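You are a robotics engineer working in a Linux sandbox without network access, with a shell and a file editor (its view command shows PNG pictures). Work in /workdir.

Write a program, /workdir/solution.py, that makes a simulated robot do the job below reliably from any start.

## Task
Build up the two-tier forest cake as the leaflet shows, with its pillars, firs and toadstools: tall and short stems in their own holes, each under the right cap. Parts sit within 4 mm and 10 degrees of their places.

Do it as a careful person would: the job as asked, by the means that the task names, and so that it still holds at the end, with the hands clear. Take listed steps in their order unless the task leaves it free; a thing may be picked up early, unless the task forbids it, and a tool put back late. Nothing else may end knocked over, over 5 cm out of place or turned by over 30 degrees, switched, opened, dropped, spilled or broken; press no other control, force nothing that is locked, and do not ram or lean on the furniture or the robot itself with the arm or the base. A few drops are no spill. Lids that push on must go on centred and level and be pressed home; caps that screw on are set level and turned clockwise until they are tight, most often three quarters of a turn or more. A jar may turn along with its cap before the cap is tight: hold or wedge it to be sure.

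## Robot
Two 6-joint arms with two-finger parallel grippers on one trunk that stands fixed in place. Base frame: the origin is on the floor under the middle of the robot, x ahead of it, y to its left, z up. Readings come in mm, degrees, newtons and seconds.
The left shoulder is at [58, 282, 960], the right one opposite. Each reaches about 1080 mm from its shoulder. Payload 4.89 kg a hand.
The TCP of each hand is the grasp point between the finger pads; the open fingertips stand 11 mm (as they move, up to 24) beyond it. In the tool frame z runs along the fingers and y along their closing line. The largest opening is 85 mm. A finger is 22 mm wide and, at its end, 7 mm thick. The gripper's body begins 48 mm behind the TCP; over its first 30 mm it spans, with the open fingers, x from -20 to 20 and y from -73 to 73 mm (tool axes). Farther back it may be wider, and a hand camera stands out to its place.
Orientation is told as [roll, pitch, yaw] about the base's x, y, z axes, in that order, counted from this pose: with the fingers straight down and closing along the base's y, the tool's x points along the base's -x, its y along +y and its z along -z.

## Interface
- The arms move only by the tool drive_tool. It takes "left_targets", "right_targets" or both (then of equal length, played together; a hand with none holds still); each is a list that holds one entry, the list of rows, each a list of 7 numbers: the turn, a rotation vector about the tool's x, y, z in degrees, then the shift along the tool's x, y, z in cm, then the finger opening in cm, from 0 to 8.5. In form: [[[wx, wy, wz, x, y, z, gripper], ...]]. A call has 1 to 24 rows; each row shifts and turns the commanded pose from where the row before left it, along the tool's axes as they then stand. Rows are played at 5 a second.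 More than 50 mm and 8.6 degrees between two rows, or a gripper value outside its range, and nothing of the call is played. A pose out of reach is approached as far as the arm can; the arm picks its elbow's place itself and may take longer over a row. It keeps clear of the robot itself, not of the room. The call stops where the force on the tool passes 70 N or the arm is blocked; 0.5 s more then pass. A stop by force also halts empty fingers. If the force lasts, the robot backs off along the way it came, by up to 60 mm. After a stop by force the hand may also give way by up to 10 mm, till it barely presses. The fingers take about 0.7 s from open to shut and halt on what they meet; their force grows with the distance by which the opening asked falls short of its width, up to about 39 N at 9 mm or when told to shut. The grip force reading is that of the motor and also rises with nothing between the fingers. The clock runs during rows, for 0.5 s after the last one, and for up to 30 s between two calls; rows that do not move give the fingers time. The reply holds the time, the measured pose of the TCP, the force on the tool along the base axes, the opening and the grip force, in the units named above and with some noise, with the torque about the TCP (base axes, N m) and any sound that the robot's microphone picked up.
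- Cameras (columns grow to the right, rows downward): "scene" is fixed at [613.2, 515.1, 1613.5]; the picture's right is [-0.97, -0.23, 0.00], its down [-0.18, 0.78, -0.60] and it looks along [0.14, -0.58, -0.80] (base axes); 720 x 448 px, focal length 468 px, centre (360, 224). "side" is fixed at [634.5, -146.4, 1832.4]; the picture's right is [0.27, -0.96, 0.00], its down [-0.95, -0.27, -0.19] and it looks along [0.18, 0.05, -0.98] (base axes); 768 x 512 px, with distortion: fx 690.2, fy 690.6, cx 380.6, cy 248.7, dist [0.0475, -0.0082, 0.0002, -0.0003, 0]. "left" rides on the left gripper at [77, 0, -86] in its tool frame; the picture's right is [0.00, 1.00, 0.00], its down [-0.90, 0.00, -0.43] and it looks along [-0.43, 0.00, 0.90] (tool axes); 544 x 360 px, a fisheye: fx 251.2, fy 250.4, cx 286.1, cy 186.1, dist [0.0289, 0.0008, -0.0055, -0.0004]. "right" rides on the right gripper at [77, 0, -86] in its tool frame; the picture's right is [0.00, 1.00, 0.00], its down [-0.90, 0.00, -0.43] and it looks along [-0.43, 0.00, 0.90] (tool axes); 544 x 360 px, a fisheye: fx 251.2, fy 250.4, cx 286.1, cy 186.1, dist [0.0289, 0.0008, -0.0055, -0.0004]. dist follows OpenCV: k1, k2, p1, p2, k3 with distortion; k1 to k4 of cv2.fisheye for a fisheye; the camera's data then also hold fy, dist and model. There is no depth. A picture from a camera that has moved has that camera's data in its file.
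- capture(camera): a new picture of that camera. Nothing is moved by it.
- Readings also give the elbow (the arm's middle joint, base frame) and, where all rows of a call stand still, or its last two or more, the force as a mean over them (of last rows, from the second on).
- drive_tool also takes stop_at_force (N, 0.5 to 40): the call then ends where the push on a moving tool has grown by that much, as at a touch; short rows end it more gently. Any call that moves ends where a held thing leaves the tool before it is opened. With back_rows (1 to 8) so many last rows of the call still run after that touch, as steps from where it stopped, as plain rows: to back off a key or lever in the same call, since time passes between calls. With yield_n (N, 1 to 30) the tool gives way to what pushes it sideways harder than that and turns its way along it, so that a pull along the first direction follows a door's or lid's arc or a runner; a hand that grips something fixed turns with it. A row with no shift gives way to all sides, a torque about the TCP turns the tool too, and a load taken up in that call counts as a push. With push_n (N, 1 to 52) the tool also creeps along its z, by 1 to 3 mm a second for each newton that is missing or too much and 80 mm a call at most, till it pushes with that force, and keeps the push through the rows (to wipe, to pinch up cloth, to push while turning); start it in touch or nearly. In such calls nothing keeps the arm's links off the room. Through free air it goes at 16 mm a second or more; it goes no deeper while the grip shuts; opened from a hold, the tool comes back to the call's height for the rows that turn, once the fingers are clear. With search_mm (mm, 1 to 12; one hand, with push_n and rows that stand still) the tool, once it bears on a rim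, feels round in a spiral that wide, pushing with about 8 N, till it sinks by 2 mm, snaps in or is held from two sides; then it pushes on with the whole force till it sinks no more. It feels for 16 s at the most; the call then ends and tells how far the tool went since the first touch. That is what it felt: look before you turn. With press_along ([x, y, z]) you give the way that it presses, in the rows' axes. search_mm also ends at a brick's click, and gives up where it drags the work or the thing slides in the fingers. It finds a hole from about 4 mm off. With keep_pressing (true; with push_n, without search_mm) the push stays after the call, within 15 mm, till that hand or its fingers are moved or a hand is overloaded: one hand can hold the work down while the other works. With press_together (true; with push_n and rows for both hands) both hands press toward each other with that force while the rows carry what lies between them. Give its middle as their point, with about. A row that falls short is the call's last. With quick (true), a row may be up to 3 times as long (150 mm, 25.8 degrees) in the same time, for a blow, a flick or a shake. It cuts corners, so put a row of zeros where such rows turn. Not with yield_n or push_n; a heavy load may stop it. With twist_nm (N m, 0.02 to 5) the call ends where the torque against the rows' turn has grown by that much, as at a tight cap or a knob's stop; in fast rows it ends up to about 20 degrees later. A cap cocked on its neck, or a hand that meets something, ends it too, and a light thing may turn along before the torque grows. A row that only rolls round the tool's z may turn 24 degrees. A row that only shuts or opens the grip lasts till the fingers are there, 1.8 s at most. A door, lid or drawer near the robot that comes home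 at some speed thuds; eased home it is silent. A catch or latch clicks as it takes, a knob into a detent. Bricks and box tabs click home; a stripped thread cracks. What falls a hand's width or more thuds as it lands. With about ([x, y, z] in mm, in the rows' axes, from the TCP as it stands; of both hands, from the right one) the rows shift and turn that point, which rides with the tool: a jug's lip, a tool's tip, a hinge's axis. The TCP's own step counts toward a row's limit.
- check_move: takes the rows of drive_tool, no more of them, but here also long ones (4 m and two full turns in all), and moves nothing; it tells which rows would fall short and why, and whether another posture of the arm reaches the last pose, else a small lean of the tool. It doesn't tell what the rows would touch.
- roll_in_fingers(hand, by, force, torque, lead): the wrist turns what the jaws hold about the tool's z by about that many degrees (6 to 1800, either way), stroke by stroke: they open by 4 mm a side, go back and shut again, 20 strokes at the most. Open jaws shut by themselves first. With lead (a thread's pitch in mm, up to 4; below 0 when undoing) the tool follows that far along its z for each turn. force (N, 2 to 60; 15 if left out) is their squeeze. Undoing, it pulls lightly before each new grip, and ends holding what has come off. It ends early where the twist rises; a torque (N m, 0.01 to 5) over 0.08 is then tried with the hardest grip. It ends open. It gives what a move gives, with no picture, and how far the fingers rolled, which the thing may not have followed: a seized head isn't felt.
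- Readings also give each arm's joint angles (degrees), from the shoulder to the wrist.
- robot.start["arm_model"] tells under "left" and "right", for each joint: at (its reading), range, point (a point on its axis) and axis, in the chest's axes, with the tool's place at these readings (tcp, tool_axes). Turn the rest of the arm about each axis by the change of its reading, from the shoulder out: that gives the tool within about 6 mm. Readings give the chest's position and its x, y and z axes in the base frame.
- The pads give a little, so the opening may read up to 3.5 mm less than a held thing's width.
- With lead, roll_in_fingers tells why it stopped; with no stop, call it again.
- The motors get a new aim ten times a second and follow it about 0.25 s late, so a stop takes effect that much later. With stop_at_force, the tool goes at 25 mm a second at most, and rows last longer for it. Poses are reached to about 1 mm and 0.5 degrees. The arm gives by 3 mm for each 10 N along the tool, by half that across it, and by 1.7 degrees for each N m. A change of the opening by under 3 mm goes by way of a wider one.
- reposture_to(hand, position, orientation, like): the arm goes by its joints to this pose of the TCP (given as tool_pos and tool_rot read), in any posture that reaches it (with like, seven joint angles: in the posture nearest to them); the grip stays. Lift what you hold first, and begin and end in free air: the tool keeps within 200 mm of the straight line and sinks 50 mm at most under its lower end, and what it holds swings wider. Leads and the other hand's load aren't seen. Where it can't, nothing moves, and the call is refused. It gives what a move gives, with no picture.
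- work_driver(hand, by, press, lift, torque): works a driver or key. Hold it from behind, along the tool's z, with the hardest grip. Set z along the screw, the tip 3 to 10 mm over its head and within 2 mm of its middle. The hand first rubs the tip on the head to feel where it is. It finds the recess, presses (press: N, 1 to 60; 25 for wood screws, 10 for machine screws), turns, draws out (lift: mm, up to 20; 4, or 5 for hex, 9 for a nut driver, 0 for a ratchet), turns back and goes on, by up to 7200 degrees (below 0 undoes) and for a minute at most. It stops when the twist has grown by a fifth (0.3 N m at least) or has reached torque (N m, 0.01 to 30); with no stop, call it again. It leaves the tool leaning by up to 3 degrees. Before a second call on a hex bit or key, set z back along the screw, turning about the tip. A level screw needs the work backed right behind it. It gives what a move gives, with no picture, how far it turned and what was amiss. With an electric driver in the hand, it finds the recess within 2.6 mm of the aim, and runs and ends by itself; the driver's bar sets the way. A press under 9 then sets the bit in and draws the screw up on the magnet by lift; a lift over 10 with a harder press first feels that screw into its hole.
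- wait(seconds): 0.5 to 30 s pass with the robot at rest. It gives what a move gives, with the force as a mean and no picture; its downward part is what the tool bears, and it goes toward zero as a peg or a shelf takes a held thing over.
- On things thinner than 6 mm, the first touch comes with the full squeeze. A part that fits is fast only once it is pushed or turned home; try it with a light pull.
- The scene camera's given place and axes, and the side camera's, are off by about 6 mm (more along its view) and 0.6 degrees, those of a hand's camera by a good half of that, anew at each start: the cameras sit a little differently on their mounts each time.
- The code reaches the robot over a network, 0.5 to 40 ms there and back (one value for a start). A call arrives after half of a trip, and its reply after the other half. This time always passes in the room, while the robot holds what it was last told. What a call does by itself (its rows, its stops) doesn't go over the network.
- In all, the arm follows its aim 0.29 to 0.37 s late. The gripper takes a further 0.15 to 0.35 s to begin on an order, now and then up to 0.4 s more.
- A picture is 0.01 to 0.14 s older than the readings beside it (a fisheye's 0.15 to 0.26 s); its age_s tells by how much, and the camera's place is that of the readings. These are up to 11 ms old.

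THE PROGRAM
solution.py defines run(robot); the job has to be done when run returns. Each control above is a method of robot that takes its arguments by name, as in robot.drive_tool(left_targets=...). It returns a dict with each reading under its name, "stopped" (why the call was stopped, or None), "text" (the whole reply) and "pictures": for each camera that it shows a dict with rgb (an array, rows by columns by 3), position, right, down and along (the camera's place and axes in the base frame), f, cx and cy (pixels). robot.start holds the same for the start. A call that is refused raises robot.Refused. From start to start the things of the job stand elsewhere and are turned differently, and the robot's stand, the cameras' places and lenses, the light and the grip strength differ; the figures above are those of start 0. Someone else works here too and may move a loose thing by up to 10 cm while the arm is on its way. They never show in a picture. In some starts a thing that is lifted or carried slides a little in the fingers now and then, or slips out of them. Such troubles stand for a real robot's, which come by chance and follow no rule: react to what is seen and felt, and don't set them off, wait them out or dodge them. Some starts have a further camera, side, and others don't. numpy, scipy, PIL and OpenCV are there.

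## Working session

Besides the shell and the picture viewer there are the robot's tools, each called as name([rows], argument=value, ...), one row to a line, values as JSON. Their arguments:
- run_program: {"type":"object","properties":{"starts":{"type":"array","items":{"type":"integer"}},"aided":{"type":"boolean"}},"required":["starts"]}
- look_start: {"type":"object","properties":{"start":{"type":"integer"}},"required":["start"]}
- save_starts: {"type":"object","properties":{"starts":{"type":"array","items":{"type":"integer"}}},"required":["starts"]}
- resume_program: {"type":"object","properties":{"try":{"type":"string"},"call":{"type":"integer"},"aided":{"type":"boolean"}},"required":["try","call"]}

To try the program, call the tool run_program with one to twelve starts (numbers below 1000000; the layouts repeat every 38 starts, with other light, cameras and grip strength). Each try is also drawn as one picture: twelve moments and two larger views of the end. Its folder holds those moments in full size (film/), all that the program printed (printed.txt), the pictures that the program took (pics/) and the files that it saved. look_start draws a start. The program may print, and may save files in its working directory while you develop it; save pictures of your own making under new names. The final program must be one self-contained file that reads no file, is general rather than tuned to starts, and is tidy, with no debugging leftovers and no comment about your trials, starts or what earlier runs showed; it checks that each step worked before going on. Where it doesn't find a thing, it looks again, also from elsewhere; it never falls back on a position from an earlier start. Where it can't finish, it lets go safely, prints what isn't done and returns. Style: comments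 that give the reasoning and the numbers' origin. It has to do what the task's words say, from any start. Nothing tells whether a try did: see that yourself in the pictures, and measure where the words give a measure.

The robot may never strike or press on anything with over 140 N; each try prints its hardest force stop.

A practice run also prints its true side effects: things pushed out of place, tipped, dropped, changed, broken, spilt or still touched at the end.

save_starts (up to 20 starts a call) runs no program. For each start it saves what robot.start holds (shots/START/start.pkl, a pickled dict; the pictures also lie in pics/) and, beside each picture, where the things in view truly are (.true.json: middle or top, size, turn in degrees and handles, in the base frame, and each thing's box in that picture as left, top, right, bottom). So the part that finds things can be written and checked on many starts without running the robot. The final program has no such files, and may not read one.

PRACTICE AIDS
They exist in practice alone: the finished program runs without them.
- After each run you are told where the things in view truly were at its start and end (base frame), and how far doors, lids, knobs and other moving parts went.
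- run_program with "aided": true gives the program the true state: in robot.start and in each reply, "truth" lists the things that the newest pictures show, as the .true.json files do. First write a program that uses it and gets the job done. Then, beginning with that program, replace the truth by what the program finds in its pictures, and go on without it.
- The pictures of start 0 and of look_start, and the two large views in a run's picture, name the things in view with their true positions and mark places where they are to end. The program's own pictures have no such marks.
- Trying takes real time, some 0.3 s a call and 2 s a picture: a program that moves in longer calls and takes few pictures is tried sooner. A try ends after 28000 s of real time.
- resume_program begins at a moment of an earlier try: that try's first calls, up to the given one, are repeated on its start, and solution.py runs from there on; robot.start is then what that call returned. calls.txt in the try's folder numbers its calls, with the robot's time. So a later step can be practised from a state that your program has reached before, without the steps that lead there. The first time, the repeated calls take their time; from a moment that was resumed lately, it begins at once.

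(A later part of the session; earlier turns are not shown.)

run_program(starts=[0,26,37,34], aided=true)

```text
start 0: the program ran to its end; ended at 2078 s after 1704 calls; force stops 0; side effects: none; picture: runs/011_start0/film.png
truly, at the start (base frame, mm): forest cake middle [828.0, -118.0, 780.0], turned 2.0 degrees; cake pillar middle [898.0, 230.0, 801.0], turned -90.0 degrees; cake pillar middle [898.0, 180.0, 801.0], turned -90.0 degrees; cake pillar middle [898.0, 130.0, 801.0], turned -90.0 degrees; cake pillar middle [898.0, 80.0, 801.0], turned -90.0 degrees; small cake tier middle [913.0, -388.0, 791.0], turned 65.0 degrees; tall toadstool stem middle [798.0, 180.0, 788.0], turned -90.0 degrees; red toadstool cap middle [758.0, -317.0, 756.0], turned 76.0 degrees; short toadstool stem middle [738.0, 288.0, 761.0], turned -96.0 degrees; yellow toadstool cap middle [657.0, -398.0, 759.0], turned -83.0 degrees; short toadstool stem middle [748.0, 80.0, 777.0], turned -90.0 degrees; brown toadstool cap middle [732.0, -454.0, 758.0], turned -83.0 degrees; tall toadstool stem middle [798.0, 80.0, 788.0], turned -90.0 degrees; yellow toadstool cap middle [664.0, -462.0, 759.0], turned -83.0 degrees; short toadstool stem middle [748.0, 130.0, 777.0], turned -90.0 degrees; brown toadstool cap middle [649.0, -335.0, 758.0], turned -83.0 degrees
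truly, at the end (base frame, mm): forest cake middle [828.0, -118.0, 780.0], turned 2.0 degrees; cake pillar middle [798.0, -61.0, 815.0], turned -128.0 degrees; cake pillar middle [854.0, -59.0, 815.0], turned -60.0 degrees; cake pillar middle [800.0, -117.0, 815.0], turned -67.0 degrees; cake pillar middle [856.0, -115.0, 815.0], turned -75.0 degrees; small cake tier middle [827.0, -90.0, 912.0], turned 92.0 degrees; tall toadstool stem middle [755.0, -154.0, 841.0], turned -61.0 degrees; red toadstool cap middle [827.0, -90.0, 965.0], turned 3.0 degrees; short toadstool stem middle [800.0, -195.0, 830.0], turned -45.0 degrees; yellow toadstool cap middle [801.0, -195.0, 854.0], turned -107.0 degrees; short toadstool stem middle [749.0, -220.0, 765.0], turned -89.0 degrees; brown toadstool cap middle [749.0, -220.0, 788.0], turned -149.0 degrees; tall toadstool stem middle [903.0, -149.0, 841.0], turned -44.0 degrees; yellow toadstool cap middle [903.0, -149.0, 877.0], turned 1.0 degrees; short toadstool stem middle [861.0, -193.0, 830.0], turned -146.0 degrees; brown toadstool cap middle [861.0, -193.0, 853.0], turned -53.0 degrees

start 26: the program ran to its end; ended at 743 s after 485 calls; force stops 0; side effects: fc stem is still touched; picture: runs/011_start26/film.png
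truly, at the start (base frame, mm): forest cake middle [813.0, -185.0, 780.0], turned -90.0 degrees; cake pillar middle [898.0, 180.0, 801.0], turned -90.0 degrees; cake pillar middle [898.0, 130.0, 801.0], turned -90.0 degrees; cake pillar middle [898.0, 80.0, 801.0], turned -90.0 degrees; cake pillar middle [898.0, 30.0, 801.0], turned -90.0 degrees; small cake tier middle [875.0, -492.0, 791.0], turned -114.0 degrees; tall toadstool stem middle [798.0, 130.0, 788.0], turned -90.0 degrees; red toadstool cap middle [736.0, -410.0, 758.0], turned 122.0 degrees; short toadstool stem middle [783.0, 228.0, 761.0], turned 25.0 degrees; yellow toadstool cap middle [667.0, -501.0, 759.0], turned -89.0 degrees; short toadstool stem middle [767.0, -21.0, 747.0], turned 175.0 degrees; brown toadstool cap middle [736.0, -564.0, 758.0], turned -89.0 degrees; tall toadstool stem middle [798.0, 30.0, 788.0], turned -90.0 degrees; yellow toadstool cap middle [662.0, -552.0, 759.0], turned 150.0 degrees; short toadstool stem middle [693.0, 63.0, 747.0], turned -89.0 degrees; brown toadstool cap middle [665.0, -437.0, 758.0], turned -89.0 degrees
truly, at the end (base frame, mm): forest cake middle [813.0, -185.0, 780.0], turned -90.0 degrees; cake pillar middle [816.0, -158.0, 815.0], turned -142.0 degrees; cake pillar middle [871.0, -158.0, 815.0], turned -165.0 degrees; cake pillar middle [870.0, -213.0, 815.0], turned -105.0 degrees; cake pillar middle [815.0, -213.0, 815.0], turned -143.0 degrees; small cake tier middle [875.0, -492.0, 791.0], turned -114.0 degrees; tall toadstool stem middle [798.0, 130.0, 788.0], turned -90.0 degrees; red toadstool cap middle [736.0, -410.0, 758.0], turned 122.0 degrees; short toadstool stem middle [714.0, -103.0, 765.0], turned 41.0 degrees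; yellow toadstool cap middle [667.0, -501.0, 759.0], turned -89.0 degrees; short toadstool stem middle [475.0, -522.0, 1030.0], turned 90.0 degrees; brown toadstool cap middle [736.0, -564.0, 758.0], turned -89.0 degrees; tall toadstool stem middle [798.0, 30.0, 788.0], turned -90.0 degrees; yellow toadstool cap middle [662.0, -552.0, 759.0], turned 150.0 degrees; short toadstool stem middle [738.0, -154.0, 830.0], turned 113.0 degrees; brown toadstool cap middle [665.0, -437.0, 758.0], turned -89.0 degrees

start 37: the program ran to its end; ended at 1161 s after 804 calls; force stops 0; side effects: none; picture: runs/011_start37/film.png
truly, at the start (base frame, mm): forest cake middle [852.0, -35.0, 780.0], turned -171.0 degrees; cake pillar middle [922.0, 330.0, 801.0], turned -89.0 degrees; cake pillar middle [922.0, 280.0, 801.0], turned -89.0 degrees; cake pillar middle [923.0, 230.0, 801.0], turned -89.0 degrees; cake pillar middle [923.0, 180.0, 801.0], turned -89.0 degrees; small cake tier middle [895.0, -326.0, 791.0], turned 80.0 degrees; tall toadstool stem middle [822.0, 279.0, 788.0], turned -89.0 degrees; red toadstool cap middle [757.0, -256.0, 758.0], turned -90.0 degrees; short toadstool stem middle [772.0, 328.0, 777.0], turned -89.0 degrees; yellow toadstool cap middle [689.0, -320.0, 759.0], turned -90.0 degrees; short toadstool stem middle [773.0, 178.0, 777.0], turned -89.0 degrees; brown toadstool cap middle [757.0, -384.0, 758.0], turned -90.0 degrees; tall toadstool stem middle [823.0, 179.0, 788.0], turned -89.0 degrees; yellow toadstool cap middle [791.0, -455.0, 751.0], turned 57.0 degrees; short toadstool stem middle [705.0, 249.0, 761.0], turned 17.0 degrees; brown toadstool cap middle [689.0, -256.0, 758.0], turned -90.0 degrees
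truly, at the end (base frame, mm): forest cake middle [817.0, -36.0, 780.0], turned -171.0 degrees; cake pillar middle [799.0, -98.0, 815.0], turned -127.0 degrees; cake pillar middle [845.0, -33.0, 815.0], turned -110.0 degrees; cake pillar middle [790.0, -43.0, 815.0], turned -90.0 degrees; cake pillar middle [854.0, -88.0, 815.0], turned -149.0 degrees; small cake tier middle [895.0, -326.0, 791.0], turned 80.0 degrees; tall toadstool stem middle [739.0, -15.0, 841.0], turned -119.0 degrees; red toadstool cap middle [757.0, -256.0, 758.0], turned -90.0 degrees; short toadstool stem middle [834.0, 43.0, 830.0], turned -67.0 degrees; yellow toadstool cap middle [834.0, 44.0, 854.0], turned 127.0 degrees; short toadstool stem middle [775.0, 33.0, 830.0], turned -90.0 degrees; brown toadstool cap middle [775.0, 33.0, 853.0], turned -112.0 degrees; tall toadstool stem middle [884.0, 9.0, 841.0], turned -149.0 degrees; yellow toadstool cap middle [739.0, -15.0, 877.0], turned 58.0 degrees; short toadstool stem middle [882.0, 75.0, 765.0], turned 38.0 degrees; brown toadstool cap middle [882.0, 75.0, 788.0], turned -112.0 degrees

start 34: the program ran to its end; ended at 1556 s after 1210 calls; force stops 0; side effects: none; picture: runs/011_start34/film.png
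truly, at the start (base frame, mm): forest cake middle [826.0, -93.0, 780.0], turned -98.0 degrees; cake pillar middle [955.0, 275.0, 801.0], turned -104.0 degrees; cake pillar middle [943.0, 227.0, 801.0], turned -104.0 degrees; cake pillar middle [931.0, 178.0, 801.0], turned -104.0 degrees; cake pillar middle [919.0, 130.0, 801.0], turned -104.0 degrees; small cake tier middle [904.0, -366.0, 791.0], turned -118.0 degrees; tall toadstool stem middle [846.0, 251.0, 788.0], turned -104.0 degrees; red toadstool cap middle [731.0, -322.0, 758.0], turned -78.0 degrees; short toadstool stem middle [709.0, 292.0, 761.0], turned 100.0 degrees; yellow toadstool cap middle [678.0, -398.0, 759.0], turned -78.0 degrees; short toadstool stem middle [718.0, 172.0, 747.0], turned -92.0 degrees; brown toadstool cap middle [757.0, -447.0, 758.0], turned -78.0 degrees; tall toadstool stem middle [784.0, 95.0, 748.0], turned 1.0 degrees; yellow toadstool cap middle [707.0, -496.0, 757.0], turned -1.0 degrees; short toadstool stem middle [786.0, 215.0, 777.0], turned -104.0 degrees; brown toadstool cap middle [665.0, -336.0, 758.0], turned -78.0 degrees
truly, at the end (base frame, mm): forest cake middle [826.0, -93.0, 780.0], turned -98.0 degrees; cake pillar middle [880.0, -128.0, 815.0], turned -120.0 degrees; cake pillar middle [824.0, -121.0, 815.0], turned -125.0 degrees; cake pillar middle [887.0, -72.0, 815.0], turned -105.0 degrees; cake pillar middle [831.0, -65.0, 815.0], turned -149.0 degrees; small cake tier middle [855.0, -97.0, 912.0], turned -97.0 degrees; tall toadstool stem middle [802.0, -16.0, 841.0], turned -112.0 degrees; red toadstool cap middle [855.0, -97.0, 965.0], turned 60.0 degrees; short toadstool stem middle [756.0, -53.0, 830.0], turned 145.0 degrees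; yellow toadstool cap middle [784.0, -162.0, 877.0], turned -86.0 degrees; short toadstool stem middle [747.0, -113.0, 830.0], turned 105.0 degrees; brown toadstool cap middle [740.0, 1.0, 788.0], turned -49.0 degrees; tall toadstool stem middle [784.0, -163.0, 841.0], turned 107.0 degrees; yellow toadstool cap middle [755.0, -53.0, 854.0], turned -31.0 degrees; short toadstool stem middle [740.0, 1.0, 765.0], turned -134.0 degrees; brown toadstool cap middle [747.0, -113.0, 853.0], turned -64.0 degrees
```

```bash
cd /workdir; cat > dev/log.sh <<'E'
#!/bin/bash
# short log: only what is unusual
grep -v '^$' /workdir/runs/$1/printed.txt | awk '
/PICK/{pick=$0;shown=0;next}
/  got |  gauge |  lower |  left /{buf=buf "\n" $0; if($0~/  left /&&$0!~/LOOSE/){n=split(buf,a,"\n"); if(n>5||full){print pick buf} buf="";pick=""} ; next}
{if(pick!=""||buf!=""){print pick buf;pick="";buf=""} print}' full=$2 | sed 's/  */ /g' | cut -c1-${3:-150}
E
chmod +x dev/log.sh; grep -v '^$' runs/011_start0/printed.txt | sed 's/  */ /g' | cut -c1-140 | grep -v '  left\| left d.*lean [0-3].[0-9] sc 0.[4-9][0-9] $\|got d' | head -150
```

```text
[ 60 77] stock cake [ 828. -119. 1.6] built 0 loose 20 missing {}
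[ 60 77] PICK pillar [897 179 744] lean 0 sc 0.58 l tilt 20@98 (0,11) cost 7
[ 84 121] gauge d [ 1.3 -0.1 -1.3] ang 0.2 sc 0.56 sight 1.3 eye [-124 -123 124]
[ 91 132] lower short 2.1 off [-0.6 0.2] force [ 0.6 -0.8 1.2]
[ 92 134] HARD dz -0.1 [-2. 1.1 16.6] []
[ 98 139] PICK pillar [898 79 744] lean 0 sc 0.59 r tilt -30@98 (0,11) cost 7
[ 123 177] gauge d [ 1.1 -0.1 -1.5] ang 0.5 sc 0.46 sight 1.5 eye [-70 125 103]
[ 130 187] lower short 0.7 off [-0.4 0.8] force [ 0.6 -0.7 -0.2]
[ 136 191] PICK pillar [898 228 744] lean 0 sc 0.66 l tilt -20@98 (0,11) cost 6
[ 162 227] gauge d [-1.9 -0.6 -1.1] ang 0.4 sc 0.45 sight 1.5 eye [ -74 -133 77]
[ 168 236] lower short 1.7 off [ 0.4 -1.4] force [-0.7 0.3 6.4]
[ 174 241] PICK pillar [898 129 744] lean 0 sc 0.46 r tilt -30@98 (0,11) cost 9
[ 201 280] gauge d [ 1.5 -0.9 -1.5] ang 0.7 sc 0.50 sight 1.5 eye [-97 105 95]
[ 207 288] lower short 0.6 off [ 0.6 -0.8] force [0.3 0.7 0.7]
[ 213 293] PICK short [748 79 756] lean 0 sc 0.47 r tilt -20@26 (-4,7) cost 8
[ 241 342] gauge d [ 0.5 -0.3 -1.3] ang 0.3 sc 0.58 sight 1.0 eye [-127 128 125]
[ 247 349] lower short 1.1 off [-0.4 -0.8] force [0.2 0. 0.1]
[ 253 354] PICK short [738 287 740] lean 0 sc 0.39 l tilt 20@29 (0,11) cost 13
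[ 280 390] gauge d [ 0.4 0. -0.8] ang 0.6 sc 0.35 sight 0.8 eye [ -96 -100 98]
[ 286 397] lower short 1.0 off [0.1 0.2] force [ 0.7 -0.2 0.9]
[ 292 401] left d [ 0. -0.5 0. ] lean 0.1 sc 0.39 
[ 292 401] PICK short [748 129 756] lean 0 sc 0.45 r tilt -10@26 (0,11) cost 9
[ 319 443] gauge d [ 0.6 -0.1 -2.5] ang 0.9 sc 0.46 sight 1.2 eye [-59 233 113]
[ 327 452] lower short 2.2 off [-0.2 0.6] force [-0.9 0.4 0.4]
[ 333 456] PICK tall [797 179 756] lean 0 sc 0.52 l tilt -20@36 (0,11) cost 10
[ 358 494] gauge d [-1.7 0.1 -0.4] ang 2.9 sc 0.43 sight 0.9 eye [ 0 -141 96]
[ 365 502] lower short 1.1 off [ 0.6 -0.3] force [0.1 0.3 0.3]
[ 366 504] HARD dz -0.3 [-3.2 2. 16.4] []
[ 372 509] PICK tall [798 79 756] lean 0 sc 0.52 r tilt -20@36 (0,11) cost 7
[ 398 551] gauge d [ 1.2 -0. -1.2] ang 0.5 sc 0.53 sight 1.2 eye [-99 106 100]
[ 404 558] lower short 0.9 off [-0.4 -0.3] force [ 0.1 -0.2 0. ]
[ 410 563] PICK brown [ 732 -455 748] lean 0 sc 0.77 r tilt 0@8 (-4,7) cost 11
[ 434 593] UNDER brown
[ 441 603] gauge d [-2.9 -0.5 -0.1] ang 22.1 sc 0.65 sight 0.9 eye [-68 249 71]
[ 450 616] gauge d [ 3.6 0.4 -0.8] ang 19.9 sc 0.54 sight 1.1 eye [-61 198 57]
[ 461 635] gauge d [-0.8 0.6 1.3] ang 9.3 sc 0.61 sight 1.1 eye [-265 -1 74]
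[ 461 635] cake d [ 0.3 1.3 -0.3] holes 2
[ 469 642] gauge d [-0.1 0.5 -0.1] ang 3.1 sc 0.61 sight 1.2 eye [-260 1 72]
[ 475 648] lower short 0.5 off [-0.2 -1. ] force [-0.3 0.5 0.7]
[ 476 650] HARD dz -1.2 [ 0.1 0.4 14.6] []
[ 482 656] PICK yellow [ 657 -399 748] lean 0 sc 0.77 r tilt 0@8 (4,7) cost 9
[ 509 695] UNDER yellow
[ 517 707] gauge d [ 1.8 0.4 -0.5] ang 9.5 sc 0.72 sight 1.1 eye [-191 51 94]
[ 517 707] cake d [-1.3 -0.4 0. ] holes 1
[ 525 715] gauge d [-0.3 0.4 0.2] ang 1.7 sc 0.68 sight 1.2 eye [-252 68 72]
[ 525 715] cake d [1.1 0.4 0.2] holes 3
[ 529 720] lower short 0.6 off [0.4 1.6] force [ 0.2 -0.2 -0.7]
[ 535 724] PICK brown [ 650 -335 748] lean 0 sc 0.72 r tilt 0@8 (-4,7) cost 9
[ 560 752] gauge d [ 1.2 0.3 -1.6] ang 7.0 sc 0.64 sight 1.2 eye [-225 -131 72]
[ 566 758] lower short 1.9 off [1.3 0.9] force [-0.2 0.1 0.2]
[ 572 763] PICK red [ 725 -391 748] lean 0 sc 0.51 r tilt 0@8 (4,7) cost 9
[ 599 803] UNDER red
[ 606 810] gauge d [ 0.8 -0.1 -0.5] ang 1.1 sc 0.61 sight 1.4 eye [ 40 158 45]
[ 606 810] cake d [ 1.3 -1.1 -0.1] holes 2
[ 612 816] lower short 1.6 off [ 0.7 -1.3] force [-0.2 1. 0.6]
[ 618 821] PICK yellow [ 665 -462 748] lean 0 sc 0.79 r tilt -10@6 (6,5) cost 10
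[ 644 854] gauge d [ 1. -0.4 -0.7] ang 2.6 sc 0.76 sight 1.1 eye [-148 150 57]
[ 650 860] lower short 1.1 off [ 0.1 -0.5] force [-0.7 0.5 0.6]
[ 656 864] PICK fir [835 319 740] lean 0 sc 0.48 l tilt -20@46 (0,11) cost 9
[ 681 910] gauge d [-3.4 -0.3 1.4] ang 3.2 sc 0.46 sight 1.1 eye [-127 -126 123]
[ 687 916] lower short 0.7 off [0.2 0.1] force [-0.3 -0.3 1.2]
[ 688 918] HARD dz -0.2 [-3.4 2.8 17.7] []
[ 694 923] PICK fir [848 179 756] lean 0 sc 0.43 l tilt -20@46 (0,11) cost 14
[ 722 965] gauge d [-1.4 -0.1 0.7] ang 3.4 sc 0.44 sight 1.2 eye [ -45 -170 123]
[ 728 972] lower short 0.3 off [-0.2 0.3] force [0.1 0. 0.5]
[ 734 977] PICK fir [848 129 756] lean 0 sc 0.37 r tilt 50@61 (6,5) cost 27
[ 762 1032] gauge d [-0.8 -0. 0.6] ang 1.1 sc 0.45 sight 1.3 eye [ 55 216 154]
[ 762 1032] cake d [ 0.7 -1. -0.3] holes 3
[ 768 1039] lower short -0.6 off [-0.8 -0.2] force [0.3 0.3 0.5]
[ 774 1044] PICK fir [848 78 756] lean 0 sc 0.37 r tilt -10@61 (0,7) cost 24
[ 802 1085] gauge d [ 0.6 0.1 -0. ] ang 0.4 sc 0.45 sight 0.8 eye [-69 123 102]
[ 808 1092] lower short 0.0 off [-0. -0.3] force [0.1 0.1 0.7]
[ 814 1096] left d [-3.2 4.8 0.3] lean 1.0 sc 0.48 LOOSE
[ 814 1096] PLAN_DETOUR
[ 821 1107] PICK fir [ 952 -115 744] lean 1 sc 0.48 r tilt -10@61 (-4,7) cost 31
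[ 837 1138] PUT_DOWN
[ 845 1146] gauge d [ 0.6 -0.7 -0.4] ang 0.6 sc 0.42 sight 1.4 eye [-98 105 100]
[ 851 1152] lower short -0.4 off [ 0.6 -0.6] force [-1.2 -1.3 -1.2]
[ 857 1157] left d [ 0.8 -1. -0.1] lean 0.2 sc 0.42 LOOSE
[ 857 1157] PICK fir [748 78 756] lean 0 sc 0.42 r tilt -10@61 (0,7) cost 22
[ 882 1187] gauge d [-0.5 -0.1 0.1] ang 0.2 sc 0.42 sight 0.7 eye [-73 123 101]
[ 887 1193] lower short -0.1 off [-0.8 0.1] force [-0.3 0.3 0.3]
[ 893 1198] INSPECT
[ 906 1214] stock cake [ 828.2 -119.6 1.7] built 18 loose 2 missing {}
[ 906 1214] PICK tier [ 914 -390 740] lean 0 sc 0.56 r tilt -10@80 (0,11) cost 5
[ 930 1249] gauge d [ 1.5 0. -1. ] ang 2.9 sc 0.43 sight 1.8 eye [-56 203 -57]
[ 937 1258] gauge d [1. 0.3 4.6] ang 0.3 sc 0.38 sight 1.8 eye [-54 208 11]
[ 943 1266] lower short -2.7 off [-1.1 1.5] force [ 0.2 0.3 -2.5]
[ 944 1267] HARD dz -1.3 [ 0.1 0.6 14.3] []
[ 950 1273] PICK red [ 755 -318 745] lean 18 sc 0.54 r tilt 10@6 (-6,5) cost 11
[ 974 1303] gauge d [ 1. 0.4 -1. ] ang 3.3 sc 0.59 sight 1.3 eye [-122 119 41]
[ 980 1309] lower short -2.4 off [0.5 0.8] force [-0.2 0. 0. ]
[ 986 1314] INSPECT
[ 999 1329] stock cake [ 828.2 -119.6 1.7] built 19 loose 1 missing {}
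[ 999 1329] PICK red [826 -90 956] lean 0 sc 0.55 r tilt -10@6 (0,11) cost 5
[1021 1355] gauge d [ 0.6 -0.5 -0.9] ang 1.0 sc 0.59 sight 1.3 eye [-163 42 42]
[1027 1361] lower short -3.4 off [-1.1 -0.5] force [-1. 0.3 2. ]
[1033 1365] left d [-0.9 -0.5 -2.8] lean 0.9 sc 0.63 LOOSE
[1033 1365] PICK red [826 -91 956] lean 1 sc 0.63 r tilt -10@6 (0,11) cost 6
[1058 1389] gauge d [-0. -0.4 -0.7] ang 1.2 sc 0.64 sight 1.2 eye [-170 -2 42]
[1064 1396] lower short -2.9 off [-1.5 -0.6] force [-0.1 0.4 -0.5]
[1070 1400] left d [-0.8 -0.2 -2.7] lean 1.5 sc 0.63 LOOSE
[1070 1400] PICK red [826 -91 956] lean 1 sc 0.63 r tilt -10@6 (0,11) cost 6
[1094 1423] gauge d [-0.8 -0.5 -0.2] ang 1.9 sc 0.65 sight 1.2 eye [-170 -1 43]
[1100 1430] lower short -3.4 off [-1.6 0.8] force [0.1 0.9 0.5]
[1106 1434] left d [-1. 0.3 -2.9] lean 1.1 sc 0.64 LOOSE
[1106 1434] PICK red [826 -90 956] lean 1 sc 0.64 r tilt -10@6 (0,11) cost 6
[1130 1459] gauge d [ 0.8 -0.3 -0.8] ang 0.7 sc 0.65 sight 1.3 eye [-163 43 42]
[1136 1465] lower short -2.5 off [ 0.7 -0.1] force [-0.8 0.3 -0.7]
[1142 1470] left d [-0.3 0. -2.6] lean 1.1 sc 0.63 LOOSE
[1142 1470] PICK red [826 -90 956] lean 1 sc 0.63 r tilt -10@6 (0,11) cost 5
[1167 1502] gauge d [ 0.8 -0.3 -1. ] ang 0.9 sc 0.66 sight 1.2 eye [ 4 171 43]
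[1171 1506] lower short -1.5 off [-0.3 -0. ] force [ 0.2 0. -0.8]
[1177 1511] INSPECT
[1191 1532] stock cake [ 828.2 -119.6 1.7] built 19 loose 1 missing {}
[1191 1532] PICK red [828 -90 956] lean 1 sc 0.69 r tilt -10@6 (0,11) cost 5
[1216 1567] gauge d [ 1.2 -0.6 -1.1] ang 1.9 sc 0.65 sight 1.2 eye [ 3 168 45]
[1222 1574] lower short -3.0 off [-0.5 0.3] force [-0.3 0.4 1. ]
[1228 1578] left d [-0.3 0.2 -3. ] lean 0.9 sc 0.56 LOOSE
[1228 1578] PICK red [826 -91 956] lean 1 sc 0.56 r tilt -10@6 (0,11) cost 6
[1253 1602] gauge d [ 0.6 -0.5 -0.4] ang 1.7 sc 0.69 sight 1.2 eye [ 2 167 47]
[1259 1608] lower short -3.4 off [0.4 0.4] force [ 0.4 -0.9 -0.7]
[1265 1612] left d [ 0.7 0.6 -2.7] lean 1.3 sc 0.53 LOOSE
[1265 1612] PICK red [827 -91 956] lean 1 sc 0.53 r tilt -10@6 (0,11) cost 6
[1289 1637] gauge d [ 1. -0.4 -1.3] ang 0.8 sc 0.64 sight 1.1 eye [-42 163 43]
[1295 1644] lower short -2.5 off [-1.2 -0.8] force [0.8 0.8 0.8]
[1301 1648] INSPECT
[1314 1664] stock cake [ 828.2 -119.6 1.7] built 19 loose 1 missing {}
[1314 1664] PICK red [827 -92 955] lean 0 sc 0.71 r tilt -10@6 (0,11) cost 5
[1337 1689] gauge d [ 0.3 -0.6 -1.3] ang 1.6 sc 0.64 sight 1.2 eye [ -3 168 40]
[1343 1696] lower short -2.8 off [0.7 1. ] force [ 0. -1.7 0.7]
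[1349 1700] left d [ 0.6 1. -2.6] lean 1.4 sc 0.57 LOOSE
[1349 1700] PICK red [827 -90 956] lean 1 sc 0.57 r tilt -10@6 (0,11) cost 6
[1373 1726] gauge d [ 1.1 -0.6 -0.8] ang 2.1 sc 0.67 sight 1.2 eye [-85 148 45]
[1379 1732] lower short -3.1 off [ 0.5 -0.3] force [ 0.1 -0.4 1.1]
[1385 1736] left d [ 0.6 0.3 -2.9] lean 1.3 sc 0.62 LOOSE
[1385 1736] PICK red [828 -91 956] lean 1 sc 0.62 r tilt -10@6 (0,11) cost 6
[1410 1760] gauge d [ 0.4 -0.4 -1. ] ang 1.3 sc 0.64 sight 1.3 eye [-119 119 43]
[1416 1766] lower short -2.8 off [-0.6 -0.2] force [0.1 0.1 0.3]
[1422 1771] INSPECT
[1435 1786] stock cake [ 828.2 -119.6 1.7] built 19 loose 1 missing {}
[1435 1786] PICK red [826 -91 956] lean 0 sc 0.63 r tilt -10@6 (0,11) cost 5
[1459 1822] gauge d [ 0.5 -0.5 -1. ] ang 1.4 sc 0.61 sight 1.2 eye [ 3 171 39]
[1465 1828] lower short -2.9 off [ 0.8 -0.2] force [-0.3 -0.4 0.4]
[1471 1833] left d [ 0.6 0. -2.7] lean 1.2 sc 0.57 LOOSE
[1471 1833] PICK red [828 -91 956] lean 1 sc 0.57 r tilt -10@6 (0,11) cost 6
[1496 1857] gauge d [ 0.5 -0.5 -1.1] ang 1.6 sc 0.67 sight 1.2 eye [ 1 168 47]
[1502 1863] lower short -3.0 off [0.6 0.4] force [-0.9 -0.3 1.9]
[1508 1868] left d [ 0. 0.4 -2.7] lean 1.4 sc 0.52 LOOSE
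[1508 1868] PICK red [827 -91 956] lean 1 sc 0.52 r tilt -10@6 (0,11) cost 6
```

View /workdir/runs/011_start0/film.png

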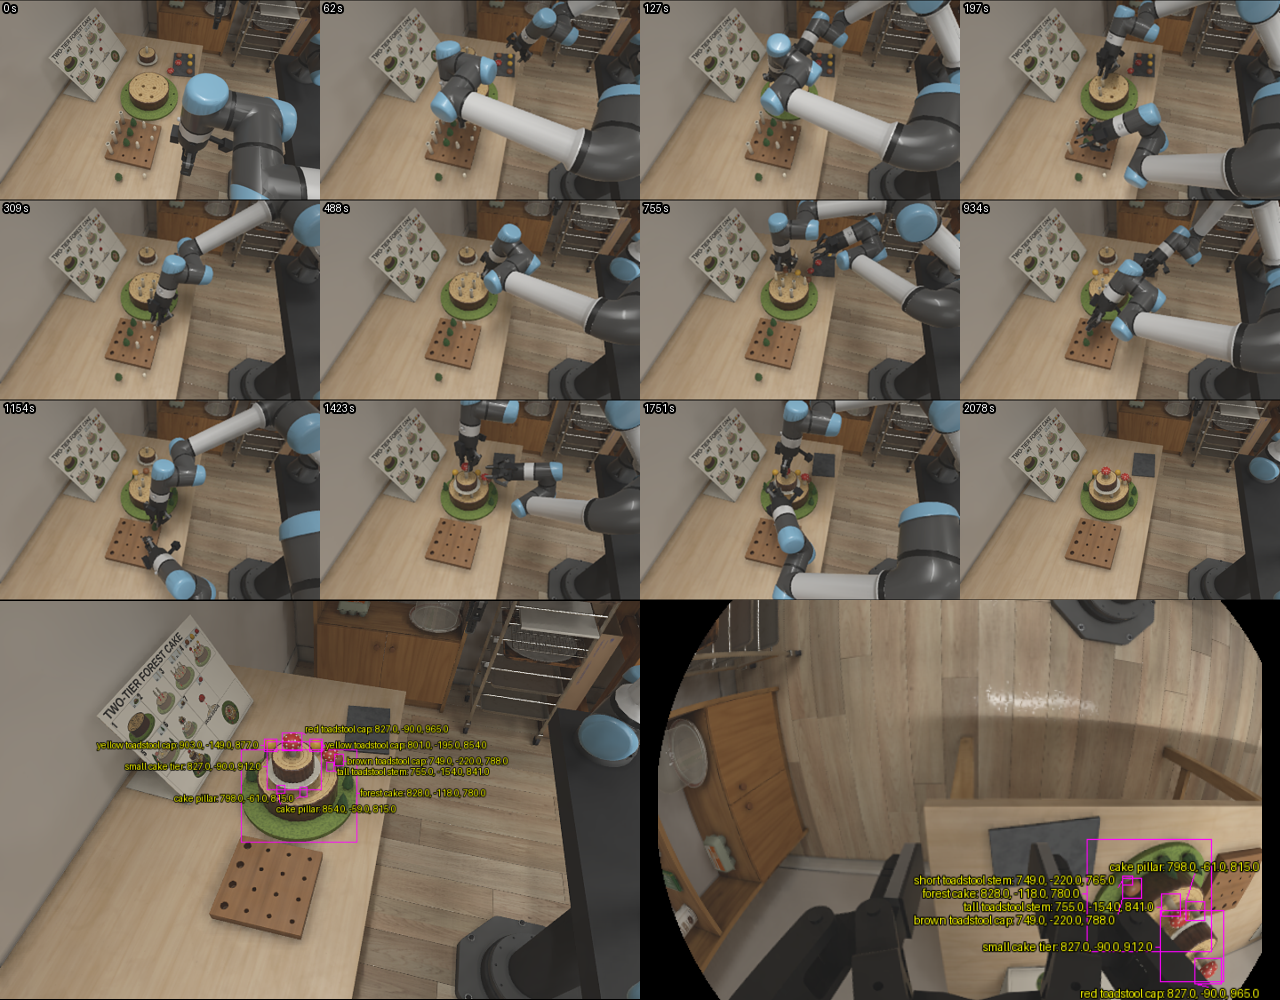

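```bash
cd /workdir; ls runs; wc -l src/*.py; cat dev/log.sh; cat dev/build.sh; cat dev/rec.py
```

```text
003_start0
004_start0
005_start34
006_start34
007_start34
008_start2
008_start22
008_start30
009_start15
009_start19
009_start26
009_start32
009_start37
009_start6
010_start2
010_start22
010_start6
011_start0
011_start26
011_start34
011_start37
   312 src/p1_base.py
   178 src/p2_arm.py
   216 src/p3_view.py
   269 src/p4_bench.py
   312 src/p5_find.py
    80 src/p6_plan.py
   540 src/p7_job.py
  1907 total
#!/bin/bash
# short log: only what is unusual
grep -v '^$' /workdir/runs/$1/printed.txt | awk '
/PICK/{pick=$0;shown=0;next}
/  got |  gauge |  lower |  left /{buf=buf "\n" $0; if($0~/  left /&&$0!~/LOOSE/){n=split(buf,a,"\n"); if(n>5||full){print pick buf} buf="";pick=""} ; next}
{if(pick!=""||buf!=""){print pick buf;pick="";buf=""} print}' full=$2 | sed 's/  */ /g' | cut -c1-${3:-150}
#!/bin/bash
# build.sh [extra files...] : concatenates the source parts
cd /workdir
python3 - "$@" <<'P'
import sys,glob
parts=[open(f).read().strip('\n') for f in sorted(glob.glob('src/p[0-9]*.py'))+sys.argv[1:]]
open('solution.py','w').write('\n\n\n'.join(parts)+'\n')
P
python3 -c "import ast;ast.parse(open('solution.py').read())" && wc -l solution.py

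# ---- development only -------------------------------------------------------------------------
import pickle as _pickle, traceback as _tb, time as _time
np.set_printoptions(precision=1,suppress=True,linewidth=200)
class Recorder:
    def __init__(s,robot):
        s._r=robot;s.start=robot.start;s.Refused=robot.Refused;s.log=[];s.clock=0
        _pickle.dump(robot.start,open('start.pk','wb'))
    def __getattr__(s,name):
        f=getattr(s._r,name)
        def call(**kw):
            r=f(**kw)
            q=dict(r);q['pictures']={c:{k:v for k,v in p.items() if k!='rgb'} for c,p in r.get('pictures',{}).items()}
            if name=='capture' and _B[0]: q['state']=_snap(_B[0])
            s.log.append((name,kw,q));s.clock=r.get('clock',s.clock)
            if r.get('stopped') and 'stop_at_force' not in kw or 'search_mm' in kw or 'sound' in r['text'].lower(): say('  !',[l[:110] for l in r['text'].split('\n') if not l.startswith(('left_','right_','chest','clock','truth','left joints','right joints'))][:3])
            return r
        return call
_R=[None];_B=[None]
def _pt(p): return p and (p.kind,p.foot,p.axis,getattr(p,'spoke',None),p.score)
def _snap(b):
    B=b.bench
    return dict(cake=B.cake,trays={k:t.pose for k,t in B.trays.items()},loose=[_pt(p) for p in B.loose],built={SEATS.index(s):_pt(p) for s,p in B.built.items()},
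        tried=[SEATS.index(s) for s in B.tried],arms=[(a.mount,a.tint,_pt(a.held),a.grip) for a in b.arms])
def say(*a): print(f'[{len(_R[0].log):4d} {_R[0].clock:5.0f}]',*a)
def _wrap(cls,name,before=None,after=None):
    f=getattr(cls,name)
    def g(self,*a,**k):
        c=before(self,*a,**k) if before else None
        r=f(self,*a,**k)
        if after: after(self,r,c,*a,**k)
        return r
    setattr(cls,name,g)
def _d(p): return f'{p.kind} {p.foot.round().astype(int)} lean {p.lean:.0f} sc {p.score:.2f}'
def _g(g): q=g.held.at(g.height);return f"tilt {np.degrees(np.arctan2(g.held.axis[0],-g.held.axis[2])):.0f}@{g.height:.0f} ({q[0]:.0f},{fingertip(g.width)-q[2]:.0f})"
_wrap(Builder,'take_stock',None,lambda s,r,c,*a,**k:say('stock cake',s.bench.cake,'built',len(s.bench.built),'loose',len(s.bench.loose),'missing',dict(s.bench.missing()),*[(p.kind,round(float(p.score),2)) for p in s.bench.parts() if 0<p.score<.3]))
_wrap(Builder,'grasp',lambda s,p,pl:say('PICK',_d(p),pl.arm.side[0],_g(pl.grip),f'cost {pl.cost:.0f}'),lambda s,r,c,p,pl:say(f'  got d {pl.arm.origin.middle-p.middle} sc {pl.arm.origin.score:.2f} open {pl.arm.opening}'))
_wrap(Builder,'gauge',lambda s,arm,v:arm.held,lambda s,r,c,arm,v:say(f'  gauge d {arm.held.foot-c.foot} ang {angle_between(arm.held.axis,c.axis):.1f} sc {v[0].load.score:.2f} sight {v[0].load.sight:.1f} eye {(v[0].eye-v[0].load.foot).round().astype(int)}'))
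_wrap(Builder,'locate_cake',lambda s,v:s.bench.cake,lambda s,r,c,v:say(f'  cake d {s.bench.cake-c} holes {r}') if norm(s.bench.cake-c)>1.2 else None)
_wrap(Builder,'lower',None,lambda s,r,c,arm,goal,depth,feel:say(f'  lower short {r:.1f} off {(arm.load().foot-goal.foot)[:2]} force {arm.force}'))
_wrap(Builder,'let_go',None,lambda s,r,c,arm,goal:say('  left',*[(f'd {p.middle-goal.middle} lean {p.lean:.1f} sc {p.score:.2f}','LOOSE'*(p in s.bench.loose)) for p in s.bench.parts() if p.kind==goal.kind and norm(p.middle-goal.middle)<25][0]))
for _n in ('put_down','plan_detour','empty','draw_nearer','regain_cake','search','inspect'): _wrap(Builder,_n,lambda s,*a,_n=_n:say(_n.upper()))
_wrap(Builder,'__init__',None,lambda s,r,c,robot:_B.__setitem__(0,s))
_run=run
def run(robot):
    r=_R[0]=Recorder(robot)
    try: _run(r)
    except Exception: _tb.print_exc(file=__import__('sys').stdout)
    finally:
        _pickle.dump(r.log,open('log.pk','wb'));print('calls',len(r.log),'pics',sum(n=='capture' for n,_,_ in r.log),'cpu',round(_time.process_time()));print('\n'*2500)
```

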